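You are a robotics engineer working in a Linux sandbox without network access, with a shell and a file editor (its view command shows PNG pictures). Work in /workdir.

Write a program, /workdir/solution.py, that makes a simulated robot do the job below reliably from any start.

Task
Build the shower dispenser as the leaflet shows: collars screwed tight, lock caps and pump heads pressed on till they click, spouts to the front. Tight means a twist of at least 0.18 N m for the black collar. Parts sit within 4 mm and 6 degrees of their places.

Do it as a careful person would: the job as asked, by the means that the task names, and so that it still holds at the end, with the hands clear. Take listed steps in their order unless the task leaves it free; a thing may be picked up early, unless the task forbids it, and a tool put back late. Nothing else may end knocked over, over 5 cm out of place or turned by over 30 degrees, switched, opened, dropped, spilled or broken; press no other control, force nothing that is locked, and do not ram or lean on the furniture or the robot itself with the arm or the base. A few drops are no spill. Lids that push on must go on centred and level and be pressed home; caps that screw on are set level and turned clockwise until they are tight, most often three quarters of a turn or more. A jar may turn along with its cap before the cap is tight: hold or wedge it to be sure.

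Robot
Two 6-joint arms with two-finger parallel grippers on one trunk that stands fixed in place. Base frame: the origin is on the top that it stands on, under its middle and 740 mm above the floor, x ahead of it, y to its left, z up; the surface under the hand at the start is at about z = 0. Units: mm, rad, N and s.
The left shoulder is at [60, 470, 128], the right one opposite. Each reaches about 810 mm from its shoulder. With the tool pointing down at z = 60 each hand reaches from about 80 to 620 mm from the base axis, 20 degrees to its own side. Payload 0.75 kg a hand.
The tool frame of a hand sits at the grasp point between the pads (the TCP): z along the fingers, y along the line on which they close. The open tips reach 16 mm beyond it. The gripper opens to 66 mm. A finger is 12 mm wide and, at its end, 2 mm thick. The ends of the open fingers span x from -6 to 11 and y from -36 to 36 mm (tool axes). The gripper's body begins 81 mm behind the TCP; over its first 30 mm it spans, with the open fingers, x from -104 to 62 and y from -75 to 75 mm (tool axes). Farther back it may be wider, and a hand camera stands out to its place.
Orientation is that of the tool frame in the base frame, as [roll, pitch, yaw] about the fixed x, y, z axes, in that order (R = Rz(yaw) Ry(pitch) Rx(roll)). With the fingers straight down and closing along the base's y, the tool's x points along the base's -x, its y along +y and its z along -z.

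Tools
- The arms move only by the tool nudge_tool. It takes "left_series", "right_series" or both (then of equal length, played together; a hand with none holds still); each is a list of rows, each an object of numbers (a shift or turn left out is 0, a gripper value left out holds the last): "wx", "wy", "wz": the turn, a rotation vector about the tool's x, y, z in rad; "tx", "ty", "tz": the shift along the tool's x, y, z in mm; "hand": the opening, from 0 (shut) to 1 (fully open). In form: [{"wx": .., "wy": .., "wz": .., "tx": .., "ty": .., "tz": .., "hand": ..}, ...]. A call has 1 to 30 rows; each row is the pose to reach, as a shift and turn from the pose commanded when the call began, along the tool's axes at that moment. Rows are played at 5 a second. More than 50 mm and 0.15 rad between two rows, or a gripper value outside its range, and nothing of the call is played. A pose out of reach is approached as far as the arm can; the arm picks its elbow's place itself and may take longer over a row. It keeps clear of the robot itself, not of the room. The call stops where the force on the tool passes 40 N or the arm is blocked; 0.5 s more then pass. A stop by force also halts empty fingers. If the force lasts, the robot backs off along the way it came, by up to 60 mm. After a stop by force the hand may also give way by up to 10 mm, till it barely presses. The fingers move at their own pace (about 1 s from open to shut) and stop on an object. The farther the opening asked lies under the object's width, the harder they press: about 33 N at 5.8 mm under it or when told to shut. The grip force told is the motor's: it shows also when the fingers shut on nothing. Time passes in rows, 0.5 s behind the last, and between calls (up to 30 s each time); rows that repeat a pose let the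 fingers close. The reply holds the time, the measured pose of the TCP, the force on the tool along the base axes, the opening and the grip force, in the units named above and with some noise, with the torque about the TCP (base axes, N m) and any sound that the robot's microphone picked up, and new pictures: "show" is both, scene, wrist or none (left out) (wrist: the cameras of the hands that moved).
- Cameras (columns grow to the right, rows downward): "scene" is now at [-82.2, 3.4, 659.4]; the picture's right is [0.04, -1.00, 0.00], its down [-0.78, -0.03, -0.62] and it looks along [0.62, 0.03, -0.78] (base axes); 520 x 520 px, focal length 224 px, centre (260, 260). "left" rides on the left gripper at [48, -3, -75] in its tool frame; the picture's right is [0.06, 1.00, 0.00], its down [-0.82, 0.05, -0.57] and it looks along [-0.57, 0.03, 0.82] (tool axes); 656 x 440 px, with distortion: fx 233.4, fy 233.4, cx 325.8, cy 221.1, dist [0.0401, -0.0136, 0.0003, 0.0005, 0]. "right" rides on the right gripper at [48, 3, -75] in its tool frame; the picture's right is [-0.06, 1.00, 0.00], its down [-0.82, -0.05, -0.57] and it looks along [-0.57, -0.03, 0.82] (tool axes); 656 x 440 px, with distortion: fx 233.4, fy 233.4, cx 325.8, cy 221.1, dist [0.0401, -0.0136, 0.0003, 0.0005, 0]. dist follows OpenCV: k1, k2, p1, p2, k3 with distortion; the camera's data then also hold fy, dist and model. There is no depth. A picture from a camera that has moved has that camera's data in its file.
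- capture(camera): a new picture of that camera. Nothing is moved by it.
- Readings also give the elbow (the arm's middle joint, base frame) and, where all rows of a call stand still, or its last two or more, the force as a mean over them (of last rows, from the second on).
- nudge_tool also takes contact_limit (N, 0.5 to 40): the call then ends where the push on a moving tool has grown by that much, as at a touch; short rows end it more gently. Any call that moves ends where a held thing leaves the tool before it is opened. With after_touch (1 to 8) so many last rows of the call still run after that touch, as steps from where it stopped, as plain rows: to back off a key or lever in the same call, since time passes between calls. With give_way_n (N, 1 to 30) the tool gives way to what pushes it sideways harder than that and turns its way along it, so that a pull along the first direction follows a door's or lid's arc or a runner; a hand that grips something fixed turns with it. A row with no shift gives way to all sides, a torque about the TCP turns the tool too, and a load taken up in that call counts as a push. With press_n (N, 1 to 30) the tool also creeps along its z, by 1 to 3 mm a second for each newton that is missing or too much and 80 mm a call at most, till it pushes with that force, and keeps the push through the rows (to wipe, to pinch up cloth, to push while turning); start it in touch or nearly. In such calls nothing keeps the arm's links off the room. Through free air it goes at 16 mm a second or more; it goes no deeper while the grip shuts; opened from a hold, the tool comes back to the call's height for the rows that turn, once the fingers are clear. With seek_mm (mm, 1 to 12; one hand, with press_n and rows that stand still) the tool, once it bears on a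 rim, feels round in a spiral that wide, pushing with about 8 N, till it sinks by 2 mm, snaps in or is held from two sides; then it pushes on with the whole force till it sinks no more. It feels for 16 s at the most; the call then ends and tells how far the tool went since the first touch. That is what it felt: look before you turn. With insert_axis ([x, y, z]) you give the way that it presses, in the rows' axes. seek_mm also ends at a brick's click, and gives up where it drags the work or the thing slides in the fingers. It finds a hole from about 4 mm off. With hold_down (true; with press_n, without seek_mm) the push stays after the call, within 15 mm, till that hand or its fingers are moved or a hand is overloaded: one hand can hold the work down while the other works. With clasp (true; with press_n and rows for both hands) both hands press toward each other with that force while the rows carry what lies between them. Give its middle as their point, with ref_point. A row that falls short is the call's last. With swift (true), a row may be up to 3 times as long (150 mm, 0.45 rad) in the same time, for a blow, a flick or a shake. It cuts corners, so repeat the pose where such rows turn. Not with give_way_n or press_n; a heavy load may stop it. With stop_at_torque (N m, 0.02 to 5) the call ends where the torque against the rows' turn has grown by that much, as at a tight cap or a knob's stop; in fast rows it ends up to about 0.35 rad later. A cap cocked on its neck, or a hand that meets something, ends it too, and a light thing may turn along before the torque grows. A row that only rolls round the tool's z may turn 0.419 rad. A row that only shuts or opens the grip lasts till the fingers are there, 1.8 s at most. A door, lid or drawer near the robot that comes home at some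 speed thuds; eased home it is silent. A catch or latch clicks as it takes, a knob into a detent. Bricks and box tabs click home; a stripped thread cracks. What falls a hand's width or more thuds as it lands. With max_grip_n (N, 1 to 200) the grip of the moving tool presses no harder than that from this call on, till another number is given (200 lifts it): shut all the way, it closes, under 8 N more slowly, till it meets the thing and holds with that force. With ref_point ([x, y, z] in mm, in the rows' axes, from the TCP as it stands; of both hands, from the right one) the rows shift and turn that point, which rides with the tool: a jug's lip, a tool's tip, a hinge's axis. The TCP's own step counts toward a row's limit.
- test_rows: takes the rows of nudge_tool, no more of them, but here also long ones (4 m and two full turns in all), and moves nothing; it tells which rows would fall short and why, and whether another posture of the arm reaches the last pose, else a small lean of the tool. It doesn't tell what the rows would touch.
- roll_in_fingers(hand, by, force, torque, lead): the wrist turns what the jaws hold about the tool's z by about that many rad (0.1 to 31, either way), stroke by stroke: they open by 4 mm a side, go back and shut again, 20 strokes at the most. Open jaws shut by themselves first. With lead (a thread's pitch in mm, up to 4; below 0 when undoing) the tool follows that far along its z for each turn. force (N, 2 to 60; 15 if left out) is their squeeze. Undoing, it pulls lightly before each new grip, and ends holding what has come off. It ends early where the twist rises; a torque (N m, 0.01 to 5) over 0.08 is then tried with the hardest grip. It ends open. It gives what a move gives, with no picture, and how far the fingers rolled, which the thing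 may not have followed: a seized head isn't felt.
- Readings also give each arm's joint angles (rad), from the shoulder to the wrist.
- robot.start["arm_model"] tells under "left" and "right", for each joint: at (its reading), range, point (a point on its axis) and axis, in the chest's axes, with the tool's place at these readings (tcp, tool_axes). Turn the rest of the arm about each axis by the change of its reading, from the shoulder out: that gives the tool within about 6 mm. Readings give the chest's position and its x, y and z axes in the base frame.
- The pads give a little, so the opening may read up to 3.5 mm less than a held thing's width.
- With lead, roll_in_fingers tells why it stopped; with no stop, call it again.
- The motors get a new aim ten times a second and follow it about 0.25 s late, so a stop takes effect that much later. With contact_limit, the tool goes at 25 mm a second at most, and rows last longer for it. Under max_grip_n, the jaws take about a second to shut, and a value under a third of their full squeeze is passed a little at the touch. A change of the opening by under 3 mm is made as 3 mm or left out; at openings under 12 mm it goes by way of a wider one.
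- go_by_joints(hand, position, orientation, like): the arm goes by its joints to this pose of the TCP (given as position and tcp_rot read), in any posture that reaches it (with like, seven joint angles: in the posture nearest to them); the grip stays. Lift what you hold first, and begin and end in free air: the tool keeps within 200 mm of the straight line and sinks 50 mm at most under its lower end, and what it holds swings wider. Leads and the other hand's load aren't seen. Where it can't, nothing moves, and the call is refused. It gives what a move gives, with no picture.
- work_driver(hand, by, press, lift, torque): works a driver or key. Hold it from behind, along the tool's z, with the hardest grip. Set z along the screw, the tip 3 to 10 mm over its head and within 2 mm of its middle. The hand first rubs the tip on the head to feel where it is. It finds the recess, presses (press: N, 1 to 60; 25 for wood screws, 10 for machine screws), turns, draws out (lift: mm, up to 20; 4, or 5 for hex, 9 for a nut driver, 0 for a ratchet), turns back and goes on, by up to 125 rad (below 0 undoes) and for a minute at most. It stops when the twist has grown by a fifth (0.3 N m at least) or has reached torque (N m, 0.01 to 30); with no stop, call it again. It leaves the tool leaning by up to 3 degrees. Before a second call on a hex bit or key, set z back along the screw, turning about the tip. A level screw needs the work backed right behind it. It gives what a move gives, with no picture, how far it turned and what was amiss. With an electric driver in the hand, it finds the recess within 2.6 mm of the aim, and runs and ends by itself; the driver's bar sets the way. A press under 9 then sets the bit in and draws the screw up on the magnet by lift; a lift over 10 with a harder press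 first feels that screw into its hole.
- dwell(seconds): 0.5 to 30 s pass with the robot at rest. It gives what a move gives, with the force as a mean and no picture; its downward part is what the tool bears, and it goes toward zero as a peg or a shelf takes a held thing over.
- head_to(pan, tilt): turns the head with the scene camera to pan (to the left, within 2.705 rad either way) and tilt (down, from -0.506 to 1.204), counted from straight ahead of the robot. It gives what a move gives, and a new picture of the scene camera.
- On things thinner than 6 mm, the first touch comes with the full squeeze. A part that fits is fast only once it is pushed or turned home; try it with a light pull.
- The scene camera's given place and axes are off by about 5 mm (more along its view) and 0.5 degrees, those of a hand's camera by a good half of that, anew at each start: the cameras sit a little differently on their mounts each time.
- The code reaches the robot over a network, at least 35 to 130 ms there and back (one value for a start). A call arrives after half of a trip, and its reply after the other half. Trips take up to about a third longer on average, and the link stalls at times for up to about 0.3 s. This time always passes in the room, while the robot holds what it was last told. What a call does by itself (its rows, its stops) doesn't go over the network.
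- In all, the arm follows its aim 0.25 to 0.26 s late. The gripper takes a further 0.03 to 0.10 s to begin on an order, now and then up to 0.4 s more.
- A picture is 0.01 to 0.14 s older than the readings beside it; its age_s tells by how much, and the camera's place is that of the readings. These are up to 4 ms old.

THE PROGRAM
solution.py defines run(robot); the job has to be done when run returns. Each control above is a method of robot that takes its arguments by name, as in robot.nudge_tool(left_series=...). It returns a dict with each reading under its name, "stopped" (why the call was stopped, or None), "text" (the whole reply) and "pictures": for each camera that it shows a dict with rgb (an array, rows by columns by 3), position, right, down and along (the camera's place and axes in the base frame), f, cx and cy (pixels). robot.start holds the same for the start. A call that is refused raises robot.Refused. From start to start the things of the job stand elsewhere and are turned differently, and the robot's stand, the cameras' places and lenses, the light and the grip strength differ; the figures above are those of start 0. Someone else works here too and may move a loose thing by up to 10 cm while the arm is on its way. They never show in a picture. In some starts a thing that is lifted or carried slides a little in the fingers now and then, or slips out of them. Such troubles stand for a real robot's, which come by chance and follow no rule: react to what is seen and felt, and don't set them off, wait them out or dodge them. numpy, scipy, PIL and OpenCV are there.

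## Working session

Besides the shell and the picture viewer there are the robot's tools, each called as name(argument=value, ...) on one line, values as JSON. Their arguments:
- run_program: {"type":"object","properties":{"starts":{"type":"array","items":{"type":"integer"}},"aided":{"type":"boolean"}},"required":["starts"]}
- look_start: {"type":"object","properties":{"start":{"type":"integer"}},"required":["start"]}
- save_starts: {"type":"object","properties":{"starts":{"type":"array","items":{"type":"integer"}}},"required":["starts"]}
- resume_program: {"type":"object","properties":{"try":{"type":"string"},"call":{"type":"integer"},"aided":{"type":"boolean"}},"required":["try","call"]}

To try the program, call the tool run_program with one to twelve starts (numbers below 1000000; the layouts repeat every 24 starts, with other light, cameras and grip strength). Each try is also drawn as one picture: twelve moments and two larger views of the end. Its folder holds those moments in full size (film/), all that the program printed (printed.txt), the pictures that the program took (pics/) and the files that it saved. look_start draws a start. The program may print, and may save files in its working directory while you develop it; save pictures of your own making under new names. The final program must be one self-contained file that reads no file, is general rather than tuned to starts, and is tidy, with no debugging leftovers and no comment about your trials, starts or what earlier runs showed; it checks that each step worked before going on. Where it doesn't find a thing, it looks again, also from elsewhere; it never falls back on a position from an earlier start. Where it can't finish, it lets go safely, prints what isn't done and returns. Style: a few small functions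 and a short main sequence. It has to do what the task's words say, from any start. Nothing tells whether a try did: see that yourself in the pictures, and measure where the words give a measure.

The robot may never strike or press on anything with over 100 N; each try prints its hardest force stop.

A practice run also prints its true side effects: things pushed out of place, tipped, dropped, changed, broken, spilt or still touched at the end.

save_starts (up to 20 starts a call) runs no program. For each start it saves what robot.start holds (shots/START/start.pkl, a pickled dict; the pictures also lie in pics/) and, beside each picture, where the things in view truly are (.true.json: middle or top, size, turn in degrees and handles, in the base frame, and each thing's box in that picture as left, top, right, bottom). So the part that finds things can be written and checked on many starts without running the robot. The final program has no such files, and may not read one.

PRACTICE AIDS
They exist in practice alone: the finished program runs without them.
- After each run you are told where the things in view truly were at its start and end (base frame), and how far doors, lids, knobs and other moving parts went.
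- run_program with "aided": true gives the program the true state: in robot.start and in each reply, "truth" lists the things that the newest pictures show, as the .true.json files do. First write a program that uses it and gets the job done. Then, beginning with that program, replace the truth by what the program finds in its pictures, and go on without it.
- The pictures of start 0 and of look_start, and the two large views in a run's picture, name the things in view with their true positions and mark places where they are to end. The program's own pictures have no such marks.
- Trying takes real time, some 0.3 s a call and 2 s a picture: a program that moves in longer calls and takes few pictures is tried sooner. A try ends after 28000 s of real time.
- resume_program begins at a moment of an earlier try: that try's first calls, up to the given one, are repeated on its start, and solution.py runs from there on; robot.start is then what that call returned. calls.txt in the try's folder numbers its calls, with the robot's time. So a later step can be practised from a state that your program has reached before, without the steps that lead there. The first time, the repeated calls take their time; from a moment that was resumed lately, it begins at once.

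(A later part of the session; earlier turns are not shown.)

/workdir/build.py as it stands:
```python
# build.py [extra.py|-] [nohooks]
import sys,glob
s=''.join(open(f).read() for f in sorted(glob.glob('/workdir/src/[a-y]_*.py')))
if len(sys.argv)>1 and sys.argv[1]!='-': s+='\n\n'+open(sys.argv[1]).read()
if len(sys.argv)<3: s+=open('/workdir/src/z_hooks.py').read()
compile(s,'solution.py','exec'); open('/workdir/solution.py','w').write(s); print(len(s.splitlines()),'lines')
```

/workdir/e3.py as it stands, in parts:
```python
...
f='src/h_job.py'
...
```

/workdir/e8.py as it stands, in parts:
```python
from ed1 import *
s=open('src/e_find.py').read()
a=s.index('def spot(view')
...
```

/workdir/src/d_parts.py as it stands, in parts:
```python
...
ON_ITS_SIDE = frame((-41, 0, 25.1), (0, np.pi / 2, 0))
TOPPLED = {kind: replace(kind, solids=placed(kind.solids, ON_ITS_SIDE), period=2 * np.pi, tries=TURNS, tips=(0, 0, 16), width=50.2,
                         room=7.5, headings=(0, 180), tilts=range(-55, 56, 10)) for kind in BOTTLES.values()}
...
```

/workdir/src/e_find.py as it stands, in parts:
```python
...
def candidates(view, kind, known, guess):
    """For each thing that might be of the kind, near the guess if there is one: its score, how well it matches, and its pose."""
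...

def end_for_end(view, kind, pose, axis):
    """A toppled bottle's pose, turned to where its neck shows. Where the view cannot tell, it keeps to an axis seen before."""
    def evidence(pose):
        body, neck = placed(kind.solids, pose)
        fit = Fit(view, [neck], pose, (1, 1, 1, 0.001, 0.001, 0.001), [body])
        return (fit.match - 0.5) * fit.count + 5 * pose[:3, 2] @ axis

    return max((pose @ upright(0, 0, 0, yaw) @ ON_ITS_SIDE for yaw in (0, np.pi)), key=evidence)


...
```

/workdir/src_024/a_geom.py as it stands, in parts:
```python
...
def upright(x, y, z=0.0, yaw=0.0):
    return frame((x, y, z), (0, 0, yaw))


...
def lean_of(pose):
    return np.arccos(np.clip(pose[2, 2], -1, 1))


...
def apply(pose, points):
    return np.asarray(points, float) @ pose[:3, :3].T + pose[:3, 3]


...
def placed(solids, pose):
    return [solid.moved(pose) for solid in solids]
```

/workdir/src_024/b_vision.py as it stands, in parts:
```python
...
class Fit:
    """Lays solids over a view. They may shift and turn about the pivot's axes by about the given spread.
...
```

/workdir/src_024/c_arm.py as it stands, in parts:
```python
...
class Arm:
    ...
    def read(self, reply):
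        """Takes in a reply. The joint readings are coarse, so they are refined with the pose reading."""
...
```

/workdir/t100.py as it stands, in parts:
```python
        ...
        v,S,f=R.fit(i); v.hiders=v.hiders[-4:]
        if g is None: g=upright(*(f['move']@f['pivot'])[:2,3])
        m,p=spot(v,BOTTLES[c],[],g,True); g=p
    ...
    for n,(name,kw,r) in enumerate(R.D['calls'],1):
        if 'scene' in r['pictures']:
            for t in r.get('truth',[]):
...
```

View /workdir/v/a.png

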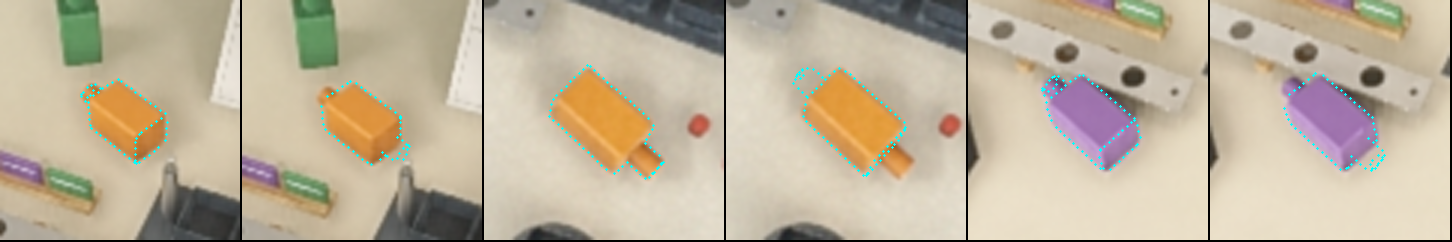

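```bash
cd /workdir && export OMP_NUM_THREADS=1 OPENBLAS_NUM_THREADS=1; cat > e9.py <<'E'
s=open('src/e_find.py').read()
a=s.index('def end_for_end')
s=s[:a]+'''def end_for_end(view, kind, pose, before):
    """A toppled bottle's pose with the neck at the end where it was seen before, unless the view speaks against that."""
    axis = (before if before is not None and lean_of(before) > 1 else pose)[:3, 2]

    def evidence(pose):
        body, neck = placed(kind.solids, pose)
        fit = Fit(view, [neck], pose, (1, 1, 1, 0.001, 0.001, 0.001), [body])
        return (fit.match - 0.35) * fit.count + 5 * pose[:3, 2] @ axis

    return max(pose, pose @ inv(ON_ITS_SIDE) @ upright(0, 0, 0, np.pi) @ ON_ITS_SIDE, key=evidence)


def spot(view, kind, known, guess=None, dropped=False):
    """How well the likeliest such thing matches, and its pose. A bottle that has been dropped may stand or lie."""
    found, before = [], guess
    if dropped and kind in TOPPLED:
        guess = guess if guess is None else upright(*apply(guess, inv(ON_ITS_SIDE)[:3, 3] * (0, 0, 1))[:2])
        found = [(score, match, end_for_end(view, kind, pose @ ON_ITS_SIDE, before))
                 for score, match, pose in candidates(view, TOPPLED[kind], known, guess)]
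    return max(found + candidates(view, kind, known, guess), key=lambda entry: entry[0], default=(0, 0, None))[1:]
'''
open('src/e_find.py','w').write(s)
s=open('t100.py').read()
s=s.replace("if g is None: g=upright(*(f['move']@f['pivot'])[:2,3])","if g is None: g=upright(*(f['move']@f['pivot'])[:2,3]) if st!='94' else upright(535,-22)").replace("if 'scene' in r['pictures']:","if 'scene' in r['pictures'] and n<120:")
open('t100.py','w').write(s)
E
python3 e9.py; python3 t100.py; grep -n "spot" mock.py
```

```text
92 orange 166 0.72 [517.  50.  23.] -77.0 true -78
92 orange 171 0.80 [515.  59.  24.] -78.0 true -78
92 orange 173 0.69 [516.  56.  24.] -78.0 true -78
94 purple 61 0.70 [526.  31.  24.] -74.0 true -74
94 purple 64 0.80 [525.  34.  25.] -74.0 true -74
94 purple 66 0.81 [525.  33.  25.] -74.0 true -74
85 orange 127 0.82 [109.  99.  25.] -85.0 true -85
85 orange 129 0.89 [107. 100.  23.] -85.0 true -85
85 green 204 0.76 [456. 359.  22.] -131.0 true -131
85 green 207 0.91 [457. 358.  24.] -131.0 true -131
79 orange 119 0.92 [406. 224.  25.] 67.0 true 67
92 purple 70 0.64 [160. 236.  27.] 70.0 true 70
024_start85 98 orange [150.0, -3.0, 25.0] 0.74 (array([155.,  -4.,  25.]), np.float64(-113.0))
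024_start85 111 orange [150.0, -3.0, 25.0] 0.74 (array([155.,  -4.,  25.]), np.float64(-114.0))
026_start79 116 orange [433.0, 280.0, 25.0] 0.72 (array([426., 272.,  25.]), np.float64(68.0))
026_start92 66 purple [176.0, 283.0, 25.0] 0.72 (array([177., 289.,  25.]), np.float64(71.0))
35:    def spot(view,kind,known,guess=None):
57:    dv.press=lambda a,t:True; dv.print=lambda *a:out.append("!! "+" ".join(a)); dv.pass_rim=lambda b,a,h,o,r,f:(dv.lower(a,dv.line_up(b,a,h,o,r+GAP,np.zeros(3)),r,f,0),True)[1]; dv.pass_stem=dv.pass_rim; Arm.swirl=lambda A,d,r:follow(A,A.plumb(A.pose,-d)); dv.turn_down=lambda a,t:12.7; dv.spot=spot; dv.Fit=MFit; dv.View=MView; dv.take=take; dv.fit_standing=lambda v,k,p,*a:(.9,p); t=time.time()
```

```bash
cd /workdir && export OMP_NUM_THREADS=1 OPENBLAS_NUM_THREADS=1; sed -i 's/def spot(view,kind,known,guess=None):/def spot(view,kind,known,guess=None,dropped=False):/' mock.py; (nohup python3 mock.py > mock.log 2>&1 &); python3 build.py x4.py
```

```text
1652 lines
```

run_program(starts=[92,94,91,77], aided=true)

```text
start 92: the program ran to its end; ended at 447 s after 173 calls; force stops 0; side effects: none; picture: runs/027_start92/film.png
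truly, at the start (base frame, mm): green dispenser bottle middle [470.0, -31.0, 53.0], turned -26.0 degrees; green name plate middle [319.0, 288.0, 22.0], turned -90.0 degrees; dip tube pump middle [434.0, -194.0, 71.0], turned -90.0 degrees; orange dispenser bottle middle [466.0, 128.0, 53.0], turned -1.0 degrees; orange name plate middle [319.0, 412.0, 22.0], turned -90.0 degrees; dip tube pump middle [434.0, -250.0, 71.0], turned -90.0 degrees; purple dispenser bottle middle [154.0, 306.0, 53.0], turned 81.0 degrees; purple name plate middle [319.0, 350.0, 22.0], turned -90.0 degrees; dip tube pump middle [434.0, -306.0, 71.0], turned -90.0 degrees; lock bar middle [239.0, 340.0, 16.0], turned -90.0 degrees; black collar middle [367.0, -210.0, 9.0], turned -105.0 degrees; pump head middle [136.0, -113.0, 11.0], turned -56.0 degrees; black collar middle [336.0, -266.0, 9.0], turned -85.0 degrees; pump head middle [189.0, -244.0, 11.0], turned -58.0 degrees; black collar middle [348.0, -343.0, 9.0], turned -65.0 degrees; pump head middle [130.0, -297.0, 11.0], turned -79.0 degrees
truly, at the end (base frame, mm): green dispenser bottle middle [334.0, 130.0, 59.0], turned 2.0 degrees; green name plate middle [319.0, 288.0, 22.0], turned -90.0 degrees; dip tube pump middle [434.0, -194.0, 71.0], turned -90.0 degrees; orange dispenser bottle middle [334.0, 50.0, 59.0], turned 0.0 degrees; orange name plate middle [319.0, 412.0, 22.0], turned -90.0 degrees; dip tube pump middle [434.0, -250.0, 71.0], turned -90.0 degrees; purple dispenser bottle middle [334.0, -30.0, 59.0], turned 92.0 degrees; purple name plate middle [319.0, 350.0, 22.0], turned -90.0 degrees; dip tube pump middle [434.0, -306.0, 71.0], turned -90.0 degrees; lock bar middle [239.0, 340.0, 16.0], turned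 -90.0 degrees; black collar middle [367.0, -210.0, 9.0], turned -105.0 degrees; pump head middle [136.0, -113.0, 11.0], turned -56.0 degrees; black collar middle [336.0, -266.0, 9.0], turned -85.0 degrees; pump head middle [189.0, -244.0, 11.0], turned -58.0 degrees; black collar middle [348.0, -343.0, 9.0], turned -65.0 degrees; pump head middle [130.0, -297.0, 11.0], turned -79.0 degrees

start 94: the program ran to its end; ended at 747 s after 259 calls; force stops 0; side effects: none; picture: runs/027_start94/film.png
truly, at the start (base frame, mm): green dispenser bottle middle [35.0, 256.0, 53.0], turned 161.0 degrees; green name plate middle [319.0, 288.0, 22.0], turned -90.0 degrees; dip tube pump middle [434.0, -194.0, 71.0], turned -90.0 degrees; orange dispenser bottle middle [427.0, 318.0, 53.0], turned 124.0 degrees; orange name plate middle [319.0, 412.0, 22.0], turned -90.0 degrees; dip tube pump middle [434.0, -250.0, 71.0], turned -90.0 degrees; purple dispenser bottle middle [500.0, 145.0, 53.0], turned 165.0 degrees; purple name plate middle [319.0, 350.0, 22.0], turned -90.0 degrees; dip tube pump middle [434.0, -306.0, 71.0], turned -90.0 degrees; lock bar middle [239.0, 340.0, 16.0], turned -90.0 degrees; black collar middle [409.0, -116.0, 9.0], turned -107.0 degrees; pump head middle [255.0, -155.0, 11.0], turned -80.0 degrees; black collar middle [186.0, -197.0, 9.0], turned 104.0 degrees; pump head middle [165.0, -123.0, 11.0], turned -125.0 degrees; black collar middle [358.0, -242.0, 9.0], turned -108.0 degrees; pump head middle [155.0, -295.0, 11.0], turned -76.0 degrees
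truly, at the end (base frame, mm): green dispenser bottle middle [335.0, 131.0, 59.0], turned -180.0 degrees; green name plate middle [319.0, 288.0, 22.0], turned -90.0 degrees; dip tube pump middle [434.0, -194.0, 71.0], turned -90.0 degrees; orange dispenser bottle middle [334.0, 50.0, 59.0], turned 90.0 degrees; orange name plate middle [319.0, 412.0, 22.0], turned -90.0 degrees; dip tube pump middle [434.0, -250.0, 71.0], turned -90.0 degrees; purple dispenser bottle middle [334.0, -30.0, 59.0], turned 90.0 degrees; purple name plate middle [319.0, 350.0, 22.0], turned -90.0 degrees; dip tube pump middle [434.0, -306.0, 71.0], turned -90.0 degrees; lock bar middle [239.0, 340.0, 16.0], turned -90.0 degrees; black collar middle [409.0, -116.0, 9.0], turned -107.0 degrees; pump head middle [255.0, -155.0, 11.0], turned -80.0 degrees; black collar middle [186.0, -197.0, 9.0], turned 104.0 degrees; pump head middle [165.0, -123.0, 11.0], turned -125.0 degrees; black collar middle [358.0, -242.0, 9.0], turned -108.0 degrees; pump head middle [155.0, -295.0, 11.0], turned -76.0 degrees

start 91: the program ran to its end; ended at 878 s after 321 calls; force stops 0; side effects: none; picture: runs/027_start91/film.png
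truly, at the start (base frame, mm): green dispenser bottle middle [480.0, 57.0, 53.0], turned 5.0 degrees; green name plate middle [319.0, 288.0, 22.0], turned -90.0 degrees; dip tube pump middle [434.0, -194.0, 71.0], turned -90.0 degrees; orange dispenser bottle middle [485.0, -56.0, 53.0], turned -152.0 degrees; orange name plate middle [319.0, 412.0, 22.0], turned -90.0 degrees; dip tube pump middle [434.0, -250.0, 71.0], turned -90.0 degrees; purple dispenser bottle middle [529.0, 428.0, 53.0], turned 159.0 degrees; purple name plate middle [319.0, 350.0, 22.0], turned -90.0 degrees; dip tube pump middle [434.0, -306.0, 71.0], turned -90.0 degrees; lock bar middle [239.0, 340.0, 16.0], turned -90.0 degrees; black collar middle [279.0, -148.0, 9.0], turned -2.0 degrees; pump head middle [201.0, -183.0, 11.0], turned -78.0 degrees; black collar middle [335.0, -237.0, 9.0], turned -90.0 degrees; pump head middle [266.0, -255.0, 11.0], turned 101.0 degrees; black collar middle [324.0, -369.0, 9.0], turned -114.0 degrees; pump head middle [199.0, -337.0, 11.0], turned -62.0 degrees
truly, at the end (base frame, mm): green dispenser bottle middle [335.0, 129.0, 59.0], turned 180.0 degrees; green name plate middle [319.0, 288.0, 22.0], turned -90.0 degrees; dip tube pump middle [434.0, -194.0, 71.0], turned -90.0 degrees; orange dispenser bottle middle [334.0, 50.0, 59.0], turned -89.0 degrees; orange name plate middle [319.0, 412.0, 22.0], turned -90.0 degrees; dip tube pump middle [434.0, -250.0, 71.0], turned -90.0 degrees; purple dispenser bottle middle [335.0, -31.0, 59.0], turned 0.0 degrees; purple name plate middle [319.0, 350.0, 22.0], turned -90.0 degrees; dip tube pump middle [434.0, -306.0, 71.0], turned -90.0 degrees; lock bar middle [239.0, 340.0, 16.0], turned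 -90.0 degrees; black collar middle [279.0, -148.0, 9.0], turned -2.0 degrees; pump head middle [201.0, -183.0, 11.0], turned -78.0 degrees; black collar middle [335.0, -237.0, 9.0], turned -90.0 degrees; pump head middle [266.0, -255.0, 11.0], turned 101.0 degrees; black collar middle [324.0, -369.0, 9.0], turned -114.0 degrees; pump head middle [199.0, -337.0, 11.0], turned -62.0 degrees

start 77: the program ran to its end; ended at 856 s after 223 calls; force stops 0; side effects: none; picture: runs/027_start77/film.png
truly, at the start (base frame, mm): green dispenser bottle middle [89.0, -63.0, 53.0], turned -141.0 degrees; green name plate middle [219.0, 188.0, 22.0], turned -90.0 degrees; dip tube pump middle [334.0, -294.0, 71.0], turned -90.0 degrees; orange dispenser bottle middle [292.0, 398.0, 53.0], turned 157.0 degrees; orange name plate middle [219.0, 312.0, 22.0], turned -90.0 degrees; dip tube pump middle [334.0, -350.0, 71.0], turned -90.0 degrees; purple dispenser bottle middle [292.0, 228.0, 53.0], turned -68.0 degrees; purple name plate middle [219.0, 250.0, 22.0], turned -90.0 degrees; dip tube pump middle [334.0, -406.0, 71.0], turned -90.0 degrees; lock bar middle [139.0, 240.0, 16.0], turned -90.0 degrees; black collar middle [261.0, -253.0, 9.0], turned -88.0 degrees; pump head middle [188.0, -294.0, 11.0], turned -51.0 degrees; black collar middle [271.0, -310.0, 9.0], turned -101.0 degrees; pump head middle [37.0, -273.0, 11.0], turned -103.0 degrees; black collar middle [269.0, -414.0, 9.0], turned -106.0 degrees; pump head middle [193.0, -429.0, 11.0], turned -94.0 degrees
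truly, at the end (base frame, mm): green dispenser bottle middle [51.0, -65.0, 25.0], turned -5.0 degrees; green name plate middle [219.0, 188.0, 22.0], turned -90.0 degrees; dip tube pump middle [334.0, -294.0, 71.0], turned -90.0 degrees; orange dispenser bottle middle [234.0, -50.0, 59.0], turned 89.0 degrees; orange name plate middle [219.0, 312.0, 22.0], turned -90.0 degrees; dip tube pump middle [334.0, -350.0, 71.0], turned -90.0 degrees; purple dispenser bottle middle [234.0, -130.0, 59.0], turned -91.0 degrees; purple name plate middle [219.0, 250.0, 22.0], turned -90.0 degrees; dip tube pump middle [334.0, -406.0, 71.0], turned -90.0 degrees; lock bar middle [139.0, 240.0, 16.0], turned -90.0 degrees; black collar middle [261.0, -253.0, 9.0], turned -88.0 degrees; pump head middle [188.0, -294.0, 11.0], turned -51.0 degrees; black collar middle [271.0, -310.0, 9.0], turned -101.0 degrees; pump head middle [37.0, -273.0, 11.0], turned -103.0 degrees; black collar middle [269.0, -414.0, 9.0], turned -106.0 degrees; pump head middle [193.0, -429.0, 11.0], turned -94.0 degrees
GIVEUP the left arm was stopped: None
Not done: the left arm was stopped: None. Still to be fitted: 1 x green bottle, 3 x pump, 1 x lock bar, 1 x green name plate, 1 x orange name plate, 1 x purple name plate, 2 x lock cap, 3 x collar, 3 x pump head
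```

```bash
cd /workdir; cat mock.log | cut -c1-150 | tail -28; ./lg 027_start77 "DROPPED|TROUBLE|STOP|REACH|LOCATE|TAKE|LOOK" 160 999 28 170; grep -n -B14 -A4 "was stopped" src/c_arm.py
```

```text
0 24s [509, 3223] boL24:2 boR24:2 boL0:0 plL26:11 plL26:11 plL26:9 baL0:4 caL0:2 caR0:2 puR35:5 puR12:3 puR0:1 coR24:3 coR12:1 coR0:1 heL12:2 heR12:4 
1 25s [528, 3378] boL12:0 boL0:0 boL0:0 plL26:11 plL26:10 plL26:8 baL0:4 caL0:2 caR0:2 puR43:8 puR24:4 puR12:2 coL24:2 coR24:2 coR0:1 heL0:1 heR0:1>18
3 25s [528, 3371] boL12:0 boL0:0 boL0:0 plL26:11 plL26:10 plL26:8 baL0:4 caL0:2 caR0:2 puR43:8 puR24:4 puR12:2 coR35:6 ^90 coR24:9 coR0:1 heL0:1 heR0:
2 32s [562, 3613] boR0:0 boL12:0>140,0 boR0:0 boL35:4 plR26:11 plL26:8>140,0 plR26:9 plL26:5>140,0 plR26:9 baR12:4 caR12:2 caR0:2 puR0:1 puR0:1 puR0:1
4 81s [541, 3308] boR35:5 boR12:1 boR0:0 plL26:12 plL26:8>140,0 plR26:9 plL26:5>140,0 plR26:9 baR24:6 caR0:2 caR0:2 puR0:2 puR0:1 puR0:1 coR24:5 coR0:
5 79s [540, 3366] boL24:2 boL12:0 boR0:0 plL26:12 plL26:12 plL26:7>120,-60 plR26:10 baL12:4 caR12:2 caR0:2 puR12:2 puR0:1 puR0:1 coR24:6 coR12:1 coR12
6 24s [528, 3422] boL24:2 boL12:1 boR24:1 plL26:11 plL26:11 plL26:9 baL0:4 caL12:2 caR0:2 puR35:5 puR12:3 puR0:1 coR24:4 coR12:1 coR0:1 heR0:2>180,0 h
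7 27s [545, 3473] boL12:0 boL0:0 boL0:0 plL26:11 plL26:10 plL26:8 baL0:4 caL0:2 caR0:2 puR43:8 puR24:4 puR12:2 coL24:3 coR24:2 coR12:1 heR0:1>180,0 he
8 31s [528, 3409] boL12:0 boL0:0 boL0:0 plL26:11 plL26:10 plL26:8 baL0:4 caL0:2 caR0:2 puR43:8 puR24:4 puR12:2 coR35:8 coR24:2 coR0:1 heL0:3 heR0:3>18
9 30s [545, 3413] boL12:1 boL0:0 boL0:0 plL26:11 plL26:10 plL26:8 baL0:4 caL0:2 caR0:2 puR43:8 puR24:4 puR12:2 coL12:1 coR24:2 coR0:1 heR0:1>180,0 heL
11 31s [545, 3459] boL12:0 boL0:0 boL0:0 plL26:11 plL26:10 plL26:8 baL0:4 caL0:2 caR12:2 puR43:8 puR24:4 puR12:2 coR35:7 coR24:2 coR12:1 heR0:1>180,0 
12 49s [545, 3583] boL12:0 boL0:0 boL0:0 plL26:11 plL26:10 plL26:8 baL0:4 caL12:2 caR0:2 puR43:8 puR24:4 puR12:2 coR35:6 coR24:2 coR0:1 heR0:3>180,0 h
10 122s [577, 3711] boL0:0>140,80 boR12:1 boR0:0 boL12:1 plL26:11 plL26:8>140,0 plR26:9 plL26:5>140,0 plR26:9 baL24:7 caR12:2 caR0:2 puR12:2 puR0:1 pu
13 51s [524, 3167] boL35:4 boL12:2 boL0:0 plL26:11 plL26:11 plL26:5>180,0 plR26:9 baL12:5 caL12:3 caR0:2 puR24:3 puR12:2 puR0:1 coR12:1 coR0:1 coR0:1 
14 72s [541, 3289] boR24:2 boL35:5 boL24:2 plL26:12 plL26:8>140,0 plR26:9 plL26:5>140,0 plR26:9 baR24:6 caR0:2 caR0:2 puR0:2 puR0:1 puR0:1 coR24:3 coR
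15 72s [528, 3430] boL12:1 boL0:0 boL0:0 plL26:11 plL26:10 plL26:8 baL0:4 caL0:2 caR0:2 puR43:8 puR24:4 puR12:2 coR35:13 coR24:2 coR0:1 heL12:1 heR12:
16 73s [545, 3534] boL35:4 boR0:0 boL0:0 plL26:11 plL26:11 plL26:5>180,0 plR26:9 baL12:5 caL12:2 caR0:2 puR24:3 puR12:2 puR0:1 coR12:1 coR12:1 coR0:1 
17 73s [545, 3453] boL12:0 boL0:0 boL0:0 plL26:11 plL26:10 plL26:8 baL0:4 caL0:2 caR0:2 puR43:8 puR24:4 puR12:2 coR12:2>180,20 coL0:0 coR24:2 coR0:1 h
18 32s [524, 3249] boL24:1 boL12:0 boL24:1 plL26:11 plL26:11 plL26:9 baL0:4 caL0:2 caR0:2 puR35:5 puR12:3 puR0:1 coR24:3 coR12:2 coR12:1 heR0:2>180,0 
19 31s [547, 3564] boL12:0 boR24:2 boL12:1 plL26:11 plL26:10 plL26:8 baL0:4 caL0:2 caR0:2 puR43:8 puR24:4 puR12:2 coL35:5 coR24:2 coR0:1 heR0:1>180,0 
20 35s [530, 3503] boL12:0 boL0:0 boR35:3 plL26:11 plL26:10 plL26:8 baL0:4 caL0:2 caR0:2 puR43:8 puR24:4 puR12:2 coR35:7 coR24:2 coR0:1 heL12:2 heR12:
21 42s [528, 3380] boL12:0 boL0:0 boL0:0 plL26:11 plL26:10 plL26:8 baL0:4 caL0:2 caR0:2 puR43:8 puR24:4 puR12:2 coR35:7 coR24:2 coR0:1 heL12:3 heR0:1>
22 61s [543, 3532] boL12:1 boL0:0 boL0:0 plL26:11 plL26:10 plL26:8 baL0:4 caL0:2 caR12:2 puR43:8 puR24:4 puR12:2 coR0:7>180,0 coL0:0 coR24:3 coR12:1 h
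23 40s [524, 3227] boL35:4 boL12:1 boL0:0 plL26:11 plL26:11 plL26:5>180,0 plR26:9 baL12:5 caL12:3 caR0:2 puR24:3 puR12:2 puR0:1 ^75 coR12:13 coR0:1 co
[163 527] REACH ["right hand out of reach, approached as far as the arm can: row 6 (row 6: the arm would meet the robot's body; short by 4.0 mm and 0.0 rad)"]
[163 527] TAKE TROUBLE the right arm was stopped: None
[163 527] MOVE_PART TROUBLE the right arm was stopped: None
[169 568] LOCATE green bottle (101.8 -46.8 24.9 | -0.0 90.1 -151.6) [(120, 0.68), (121, 0.75), (122, 0.0), (123, 0.0)]
[173 593] REACH ["left hand out of reach, approached as far as the arm can: row 3 (row 3: the arm would meet the robot's body; short by 5.0 mm and 0.0 rad)"]
[173 593] TAKE TROUBLE the left arm was stopped: None
[173 593] MOVE_PART TROUBLE the left arm was stopped: None
[178 635] LOCATE green bottle (102.7 -43.1 23.7 | -0.1 90.0 -151.9) [(131, 0.77), (132, 0.4), (133, 0.68), (134, 0.78)]
[184 657] REACH ["right hand out of reach, approached as far as the arm can: row 6 (row 6: the arm would meet the robot's body; short by 4.0 mm and 0.0 rad)"]
[184 657] TAKE TROUBLE the right arm was stopped: None
[184 657] MOVE_PART TROUBLE the right arm was stopped: None
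[191 699] LOCATE green bottle (101.9 -46.9 24.6 | 0.1 90.1 -151.5) [(143, 0.77), (144, 0.77), (145, 0.71), (146, 0.0)]
[195 720] REACH ["left hand out of reach, approached as far as the arm can: row 3 (row 3: the arm would meet the robot's body; short by 3.0 mm and 0.0 rad)"]
[195 720] TAKE TROUBLE the left arm was stopped: None
[195 720] MOVE_PART TROUBLE the left arm was stopped: None
[200 760] LOCATE green bottle (102.5 -43.0 23.5 | -0.0 90.0 -151.8) [(156, 0.77), (157, 0.71), (158, 0.77), (159, 0.7)]
[204 781] REACH ["right hand out of reach, approached as far as the arm can: row 6 (row 6: the arm would meet the robot's body; short by 4.0 mm and 0.0 rad)"]
[204 781] TAKE TROUBLE the right arm was stopped: None
[204 781] MOVE_PART TROUBLE the right arm was stopped: None
[211 823] LOCATE green bottle (101.9 -47.2 24.8 | -0.0 90.1 -151.6) [(167, 0.76), (168, 0.75), (169, 0.0), (170, 0.0)]
[215 843] REACH ["left hand out of reach, approached as far as the arm can: row 2 (row 2: the arm would meet the robot's body; short by 3.0 mm and 0.0 rad)"]
[215 843] TAKE TROUBLE the left arm was stopped: None
[215 843] MOVE_PART TROUBLE the left arm was stopped: None
197-        """Lowers the hand by the shoulder alone, as the jerks of the other heavy joints would throw it sideways.
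198-
199-        Meanwhile the wrist swings the load round in a spiral that grows to the radius, so that it slips off a rim.
200-        """
201-        self.way = np.eye(6)[1]
202-        start, rates, aims = self.joints + self.lag(self.joints, self.way), self.rates(self.held[:3, 3]), []
203-        for time in np.linspace(0, 1, 73 if radius else 9)[1:]:
204-            aside = apply(upright(0, 0, 0, 18 * np.pi * time), (radius * min(1.2 * time, 1, 16 - 16 * time), 0, 0))
205-            aims.append(start + np.r_[0, -depth * time / rates[2, 1], 0, np.linalg.solve(rates[[0, 1, 5], 3:], aside)])
206-        return self.play(aims)
207-
208-    def go(self, path):
209-        """A move through free air."""
210-        if not self.follow(path):
211:            raise Trouble(f"the {self.side} arm was stopped: {self.reply['stopped']}")
212-
213-    def settle(self, goal, point=(0, 0, 0), within=0.5, turn=0.01, tries=4):
214-        """Brings a point of the tool to where the goal has it; the light wrist joints take the finest steps."""
215-        goal = self.within_reach(goal)
```

```bash
cd /workdir && grep -c '!!' mock.log; sed -i "s/raise Trouble(f\"the {self.side} arm was stopped: {self.reply\['stopped'\]}\")/raise Trouble(f\"the {self.side} arm did not get there: {self.reply['stopped'] or 'it is out of reach'}\")/" src/c_arm.py && python3 build.py - nohooks && cp -r src src_028 && python3 - <<'E'
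import ast,re,collections
s=open('solution.py').read(); t=ast.parse(s)
names=collections.Counter(re.findall(r'[A-Za-z_][A-Za-z_0-9]*',s))
d=set()
for n in ast.walk(t):
    if isinstance(n,(ast.FunctionDef,ast.ClassDef)): d.add(n.name)
    if isinstance(n,(ast.Import,ast.ImportFrom)): d|={(a.asname or a.name) for a in n.names}
    if isinstance(n,ast.Name) and isinstance(n.ctx,ast.Store): d.add(n.id)
    if isinstance(n,ast.Attribute) and isinstance(n.ctx,ast.Store): d.add(n.attr)
    if isinstance(n,ast.arg): d.add(n.arg)
print('used once:',[x for x in d if names[x]<2]); print('max line',max(map(len,s.splitlines())), 'open(' in s, 'truth' in s)
E
cat src/a_geom.py | head -30; cat src/c_arm.py
```

```text
0
1506 lines
used once: ['wrap']
max line 160 False False
"""Builds the shower dispenser: finds each part, fits its outline in the hand cameras, and sets it in place.

Lengths are in mm and angles in rad. A pose is a 4 x 4 matrix in the robot's base frame.
"""
import copy
import itertools
from collections import Counter
from contextlib import suppress
from dataclasses import dataclass, replace
from functools import cached_property

import cv2
import numpy as np
from numpy.linalg import inv, norm
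from scipy.optimize import least_squares
from scipy.spatial import ConvexHull
from scipy.spatial.transform import Rotation


class Trouble(Exception):
    """A step that did not work out."""


class Missing(Trouble):
    """A part that is not to be had where it was seen."""


# ---------------------------------------------------------------- geometry

def frame(shift=(0, 0, 0), turn=(0, 0, 0)):


# ---------------------------------------------------------------- arms

OPEN = 66.0
REACH = 596.0
STIFFNESS = np.array([43, 265, 227, 10, 37, 10]) * 1000.0
MOUNTS = {"left": frame((47.7, -3.1, -75.3), (-0.4902, -0.4616, 1.4601)),
          "right": frame((47.7, 3.1, -75.3), (-0.4691, -0.4982, 1.5746))}
FINGER = [(-1.1, 0, 16), (8.6, 0, 16), (8.6, 2, 16), (-1.1, 2, 16), (18.6, 24.3, -34.6), (-31, 8, -62), (-31, 30, -62),
          (0, 30, -66), (19, 5.5, -34.6)]
KNUCKLE = [(x, y, z) for y in (7, 27) for x, z in ((24.5, -44), (26, -64), (-20, -64), (17, -33))]
FINGER_LINES = [[(-2.1, 0.3, 13.3), (-21.1, 5.6, -37.9)], [(0.8, 0, 16), (6.6, 0, 16)], [(9.1, 3.1, 13.5), (16.6, 19.8, -24.5)]]


def both_fingers(points, width):
    return [(np.array(points) + (0, width / 2, 0)) * (1, side, 1) for side in (1, -1)]


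def pointing(point, heading, tilt=0.0):
    """A tool pose with the fingers down, swung toward the heading by the tilt; the camera is on the near side."""
    return upright(*point, heading) @ frame(turn=(0, np.pi - tilt, 0))


class Arm:
    """One arm. Its joints are: swing, shoulder, elbow, forearm roll, wrist bend and tool roll.

    The readings are off by joint offsets and a shift, which are learnt from pictures of the dispenser's base.
    """

    def __init__(self, robot, side):
        self.robot, self.side = robot, side
        model = robot.start["arm_model"][side]
        chest = np.eye(4)
        chest[:3] = np.c_[np.transpose(robot.start["chest axes"]), robot.start["chest position"]]
        shoulder, elbow, wrist, tcp = np.array([*(model["point"][k] for k in (1, 3, 5)), model["tcp"]])
        self.root = chest @ frame(shoulder)
        self.shoulder = self.root[:3, 3]
        self.links = norm(elbow - shoulder), norm(wrist - elbow), norm(tcp - wrist)
        self.errors, self.sightings, self.mount = np.zeros(9), [], MOUNTS[side]
        self.way, self.trim = np.zeros(6), np.zeros((2, 6))
        tool = frame(tcp, Rotation.from_matrix(np.transpose(model["tool_axes"])).as_rotvec())
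        joints = self.unchain(chest @ tool)
        self.signs = np.sign((np.delete(model["axis"], 2, 0) @ chest[:3, :3].T * self.chain(joints)[1][3:].T).sum(1))
        self.zeros = joints - self.signs * np.delete(model["at"], 2)
        self.load, self.held, self.sounds, self.permitted = None, np.eye(4), "", {}
        self.read(robot.start)
        self.aim, self.lost = self.joints, True

    def chain(self, joints):
        """The tool's pose at these joint angles, and its rate of change with each."""
        pose, axes, points = self.root, [], []
        for angle, axis, length in zip(joints, (2, 1, 1, 2, 1, 2), (0, *self.links[:2], 0, self.links[2], 0)):
            axes.append(pose[:3, axis])
            points.append(pose[:3, 3])
            pose = pose @ frame(turn=angle * np.eye(3)[axis]) @ frame((0, 0, length))
        return pose, np.c_[np.cross(axes, pose[:3, 3] - np.array(points)), axes].T

    def unchain(self, pose):
        upper, fore, hand = self.links
        pose = inv(self.root) @ pose
        x, y, z = apply(pose, (0, 0, -hand))
        elbow = np.arccos(np.clip((x * x + y * y + z * z - upper ** 2 - fore ** 2) / (2 * upper * fore), -1, 1))
        shoulder = np.arctan2(np.hypot(x, y), z) - np.arctan2(fore * np.sin(elbow), upper + fore * np.cos(elbow))
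        swing = np.arctan2(y, x)
        r = inv(upright(0, 0, 0, swing) @ frame(turn=(0, shoulder + elbow, 0))) @ pose
        return np.array([swing, shoulder, elbow, np.arctan2(r[1, 2], r[0, 2]), lean_of(r), np.arctan2(r[2, 1], -r[2, 0])])

    def pose_at(self, joints, errors):
        return frame(errors[6:]) @ self.chain(joints + errors[:6])[0]

    def joints_for(self, pose):
        return self.unchain(frame(-self.errors[6:]) @ pose) - self.errors[:6]

    @property
    def pose(self):
        return self.pose_at(self.joints, self.errors)

    def over(self, pose):
        return self.pose[2, 3] - pose[2, 3]

    def span(self, pose):
        """How far the wrist is from the shoulder at this tool pose."""
        return norm(apply(pose, (0, 0, -self.links[2])) - self.shoulder - self.errors[6:])

    def within_reach(self, pose):
        """The pose, with the tool leant outward as far as the arm needs to get there."""
        axis = np.cross(pose[:3, 3] - self.shoulder, (0, 0, 1))
        for _ in range(200):
            if self.span(pose) <= REACH:
                return pose
            pose = shifted(pose, np.r_[0, 0, 0, 0.005 * axis / norm(axis)])
        raise Trouble(f"the {self.side} arm cannot reach that far")

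    def read(self, reply):
        """Takes in a reply. The joint readings are coarse, so they are refined with the pose reading."""
        joints = self.zeros + self.signs * np.delete(reply[self.side + "_joint angles"], 2)
        pose, rates = self.chain(joints)
        told = frame(reply[self.side + "_position"], Rotation.from_euler("xyz", reply[self.side + "_tcp_rot"]).as_rotvec())
        weighted = rates.T * np.repeat([1e-4, 1.0], 3)
        self.joints = joints + np.linalg.solve(weighted @ rates + np.eye(6), weighted @ gap(pose, told))
        self.width, self.reply = reply[self.side + "_width"], reply
        self.sounds += reply.get("heard", "")
        if self.load:
            self.load.pose = self.pose @ self.held

    def lag(self, joints, way):
        """How far the command has to lead each joint against friction and sag, as it moves the given way."""
        lever = -self.chain(joints)[1][2] / 1000
        ahead = np.array([2.8, 9.6 - 27.7 * lever[1] + 33.3 * lever[4], 1.3, 2.9, 2.1, 3.0]) / 1000 + self.trim[0]
        behind = np.array([-2.8, 3.7 - 102 * lever[1] + 66.5 * lever[4], -13.5, -2.9, -4.4 - 19.5 * lever[4], -3.0]) / 1000 + self.trim[1]
        return (ahead * (1 + way) + behind * (1 - way)) / 2

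    def rows(self, aims):
        """Rows that lead through the commanded joint angles, each within the limits of a step."""
        path, last = [], self.aim
        for aim in aims:
            step = gap(self.chain(last)[0], self.chain(aim)[0])
            count = int(max(norm(step[:3]) / 42, norm(step[3:]) / 0.13)) + 1
            path += [last + (aim - last) * (k + 1) / count for k in range(count)]
            last = aim
        return path

    def series(self, path):
        origin = inv(self.chain(self.aim)[0])
        return [dict(zip(("tx", "ty", "tz", "wx", "wy", "wz"), twist(origin @ self.chain(aim)[0]).tolist())) for aim in path]

    def permits(self, tool):
        """Whether the robot lets the arm come down to a tool pose; close to its shoulder, it is asked."""
        key = (tool.round(2) + 0).tobytes()
        if key not in self.permitted and norm(tool[:2, 3] - self.shoulder[:2]) < 230:
            inward = (self.shoulder - tool[:3, 3]) * (1, 1, 0)
            above = upright(*(2 * inward / norm(inward))[:2], 150) @ tool
            path = self.path(self.pose, above)[::-3][:20][::-1] + self.plumb(above, -153, 40)
            self.permitted[key] = "short" not in self.robot.test_rows(**{self.side + "_series": self.series(path)})["text"]
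        return self.permitted.get(key, True)

    def play(self, aims, opening=None, **limits):
        """Sends commanded joint angles to the arm; tells whether it got through them all."""
        path = self.rows(aims)
        for first in range(0, len(path), 30):
            part = path[first:first + 30]
            series = self.series(part)
            for row in series if opening is not None else ():
                row["hand"] = min(1.0, opening / OPEN)
            self.read(self.robot.nudge_tool(**{self.side + "_series": series}, **limits))
            self.aim = part[-1]
            if self.reply["stopped"] or "out of reach" in self.reply["text"]:
                self.aim, self.lost = self.joints, True
                if self.load and self.width < self.load.kind.width - 6:
                    raise Trouble(f"the {self.load.kind.name} slipped out of the fingers")
                return False
        return True

    def follow(self, path, push=0.0, free=True, **options):
        """Goes through joint angles, bearing down with the push (N). In free air the lag's trim is learnt."""
        last, aims, self.way = self.joints, [], np.zeros(6)
        for joints in path:
            self.way = np.clip(self.way + (joints - last) / 0.0015, -1, 1)
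            aims.append(joints + self.lag(joints, self.way) - push * self.chain(joints)[1][2] / STIFFNESS)
            last = joints
        done = self.play(aims, **options)
        if done and free and not self.lost:
            driven = np.array([self.way == 1, self.way == -1])
            self.trim += driven * (0.4 * np.clip(last - self.joints, -0.005, 0.005) - 0.25 * self.trim)
        return done

    def path(self, start, goal, pace=35.0):
        """Joint angles along a straight way, at most pace mm apart, easing in and out while the wrist turns evenly."""
        ends = np.array([self.joints_for(start), self.joints_for(goal)])
        length = max(norm(gap(start, goal)[:3]) / pace, np.abs(ends[1] - ends[0]).max() / 0.13)
        path = []
        for time in np.linspace(0, 1, int(1.5 * length) + 4)[1:]:
            share = time * time * (3 - 2 * time)
            pose = self.pose_at((1 - share, share) @ ends, self.errors)
            point = (1 - share) * start[:3, 3] + share * goal[:3, 3]
            swings = [np.arctan2(*(p - self.shoulder)[1::-1]) for p in (pose[:3, 3], point)]
            path.append(self.joints_for(self.within_reach(shifted(pose, np.r_[point - pose[:3, 3], 0, 0, swings[1] - swings[0]]))))
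        return path

    def plumb(self, start, rise, pace=8.0):
        """Joint angles along a way straight up or down."""
        times = np.linspace(0, 1, int(1.5 * abs(rise) / pace) + 3)[1:]
        return [self.joints_for(self.within_reach(raised(start, rise * t * t * (3 - 2 * t)))) for t in times]

    def rates(self, point):
        """How a point of the tool shifts, and the tool turns, with each joint."""
        pose, rates = self.chain(self.joints + self.errors[:6])
        return np.vstack([rates[:3] + np.cross(rates[3:].T, pose[:3, :3] @ point).T, rates[3:]])

    def arc(self, point):
        """How the shoulder alone moves a point of the tool, for each mm that it sinks."""
        rate = self.rates(point)[:3, 1]
        return rate / -rate[2]

    def swirl(self, depth, radius):
        """Lowers the hand by the shoulder alone, as the jerks of the other heavy joints would throw it sideways.

        Meanwhile the wrist swings the load round in a spiral that grows to the radius, so that it slips off a rim.
        """
        self.way = np.eye(6)[1]
        start, rates, aims = self.joints + self.lag(self.joints, self.way), self.rates(self.held[:3, 3]), []
        for time in np.linspace(0, 1, 73 if radius else 9)[1:]:
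            aside = apply(upright(0, 0, 0, 18 * np.pi * time), (radius * min(1.2 * time, 1, 16 - 16 * time), 0, 0))
            aims.append(start + np.r_[0, -depth * time / rates[2, 1], 0, np.linalg.solve(rates[[0, 1, 5], 3:], aside)])
        return self.play(aims)

    def go(self, path):
        """A move through free air."""
        if not self.follow(path):
            raise Trouble(f"the {self.side} arm did not get there: {self.reply['stopped'] or 'it is out of reach'}")

    def settle(self, goal, point=(0, 0, 0), within=0.5, turn=0.01, tries=4):
        """Brings a point of the tool to where the goal has it; the light wrist joints take the finest steps."""
        goal = self.within_reach(goal)
        for _ in range(tries):
            miss = gap(self.pose @ frame(point), goal @ frame(point))
            if norm(miss[:2]) < within and abs(miss[2]) < 3 * within and norm(miss[3:]) < turn:
                return
            step = self.joints_for(goal) - self.joints
            if np.abs(step).max() < 0.03:
                weights = np.array([1, 1, 0.33, *[within / turn] * 3])
                used = (np.abs(step) > 0.0035) | (np.arange(6) > 2)
                step = np.linalg.lstsq(weights[:, None] * self.rates(point) * used, weights * miss, rcond=None)[0]
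            self.follow([self.joints + share * step for share in (0.5, 0.85, 1)])

    def regain(self):
        """Tells the arm its command afresh, in free air, after a call that left it unknown."""
        if self.lost:
            aim = self.joints + self.lag(self.joints, self.way)
            pose = self.chain(aim)[0]
            with suppress(self.robot.Refused):
                self.read(self.robot.go_by_joints(hand=self.side, position=pose[:3, 3].tolist(), like=self.reply[self.side + "_joint angles"],
                                                  orientation=Rotation.from_matrix(pose[:3, :3]).as_euler("xyz").tolist()))
                self.aim, self.lost = aim, False

    def grip(self, opening):
        self.play([self.aim], opening)

    def view(self, picture, joints):
        tool = self.pose_at(joints, self.errors)
        fingers = [Solid(points) for piece in (FINGER, KNUCKLE) for points in both_fingers(piece, self.width)]
        return View(picture, tool @ self.mount, placed(fingers, tool))

    def look(self):
        self.play([self.aim], show="wrist")
        return self.view(self.reply["pictures"][self.side], self.joints)

    def find_mount(self, pictures):
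        """Fixes the camera's place on the hand from the open fingers' edges in these pictures."""
        lines = [Solid(lines=both_fingers(line, self.width)) for line in FINGER_LINES]
        drawn = MOUNTS[self.side]
        fits = [Fit(View(picture, drawn), lines, drawn, (4, 4, 4, 0.003, 0.003, 0.003)) for picture in pictures]
        step = np.median([fit.step for fit in fits if fit.match > 0.6] or [np.zeros(6)], axis=0)
        self.mount = drawn @ inv(frame(step[:3], step[3:]))

    def learn(self, joints, view, fit, pivot):
        """Refines the joint offsets with a view, taken at these joints, in which the base was fitted about the pivot."""
        noise = fit.covariance + np.diag(np.array([0.6, 0.6, 0.6, 0.003, 0.003, 0.003]) ** 2)
        self.sightings.append((joints, inv(pivot) @ fit.move @ pivot, inv(pivot) @ view.pose, pivot, inv(np.linalg.cholesky(noise))))
        self.calibrate()

    def calibrate(self):
        spread = np.array([0.04, 0.03, 0.03, 0.03, 0.04, 0.04, 12, 12, 5])

        def misses(errors):
            seen = [weights @ twist(inv(pivot) @ self.pose_at(joints, errors) @ self.mount @ inv(camera) @ move)
                    for joints, move, camera, pivot, weights in self.sightings]
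            return np.r_[np.ravel(seen), errors / spread]

        self.errors = least_squares(misses, self.errors, loss="soft_l1", x_scale=spread).x
```

```bash
cd /workdir && grep -n -A3 "def wrap" src/*.py; grep -n "copy\.\|cached_property\|ConvexHull" solution.py | head; python3 - <<'E'
import re
s=open('/workdir/src/a_geom.py').read()
s2=re.sub(r'def wrap\(.*?\n\n\n','',s,flags=re.S,count=1); print(len(s)-len(s2)); open('/workdir/src/a_geom.py','w').write(s2)
E
rm -rf src_028; cp -r src src_028; python3 build.py - nohooks; cp solution.py sol028.py; python3 -c "import solution"
```

```text
src/a_geom.py:69:def wrap(angle, period=2 * np.pi):
src/a_geom.py-70-    return (angle + period / 2) % period - period / 2
src/a_geom.py-71-
src/a_geom.py-72-
10:from functools import cached_property
16:from scipy.spatial import ConvexHull
93:            hull = ConvexHull(self.points)
104:        other = copy.copy(self)
195:    @cached_property
91
1502 lines
```

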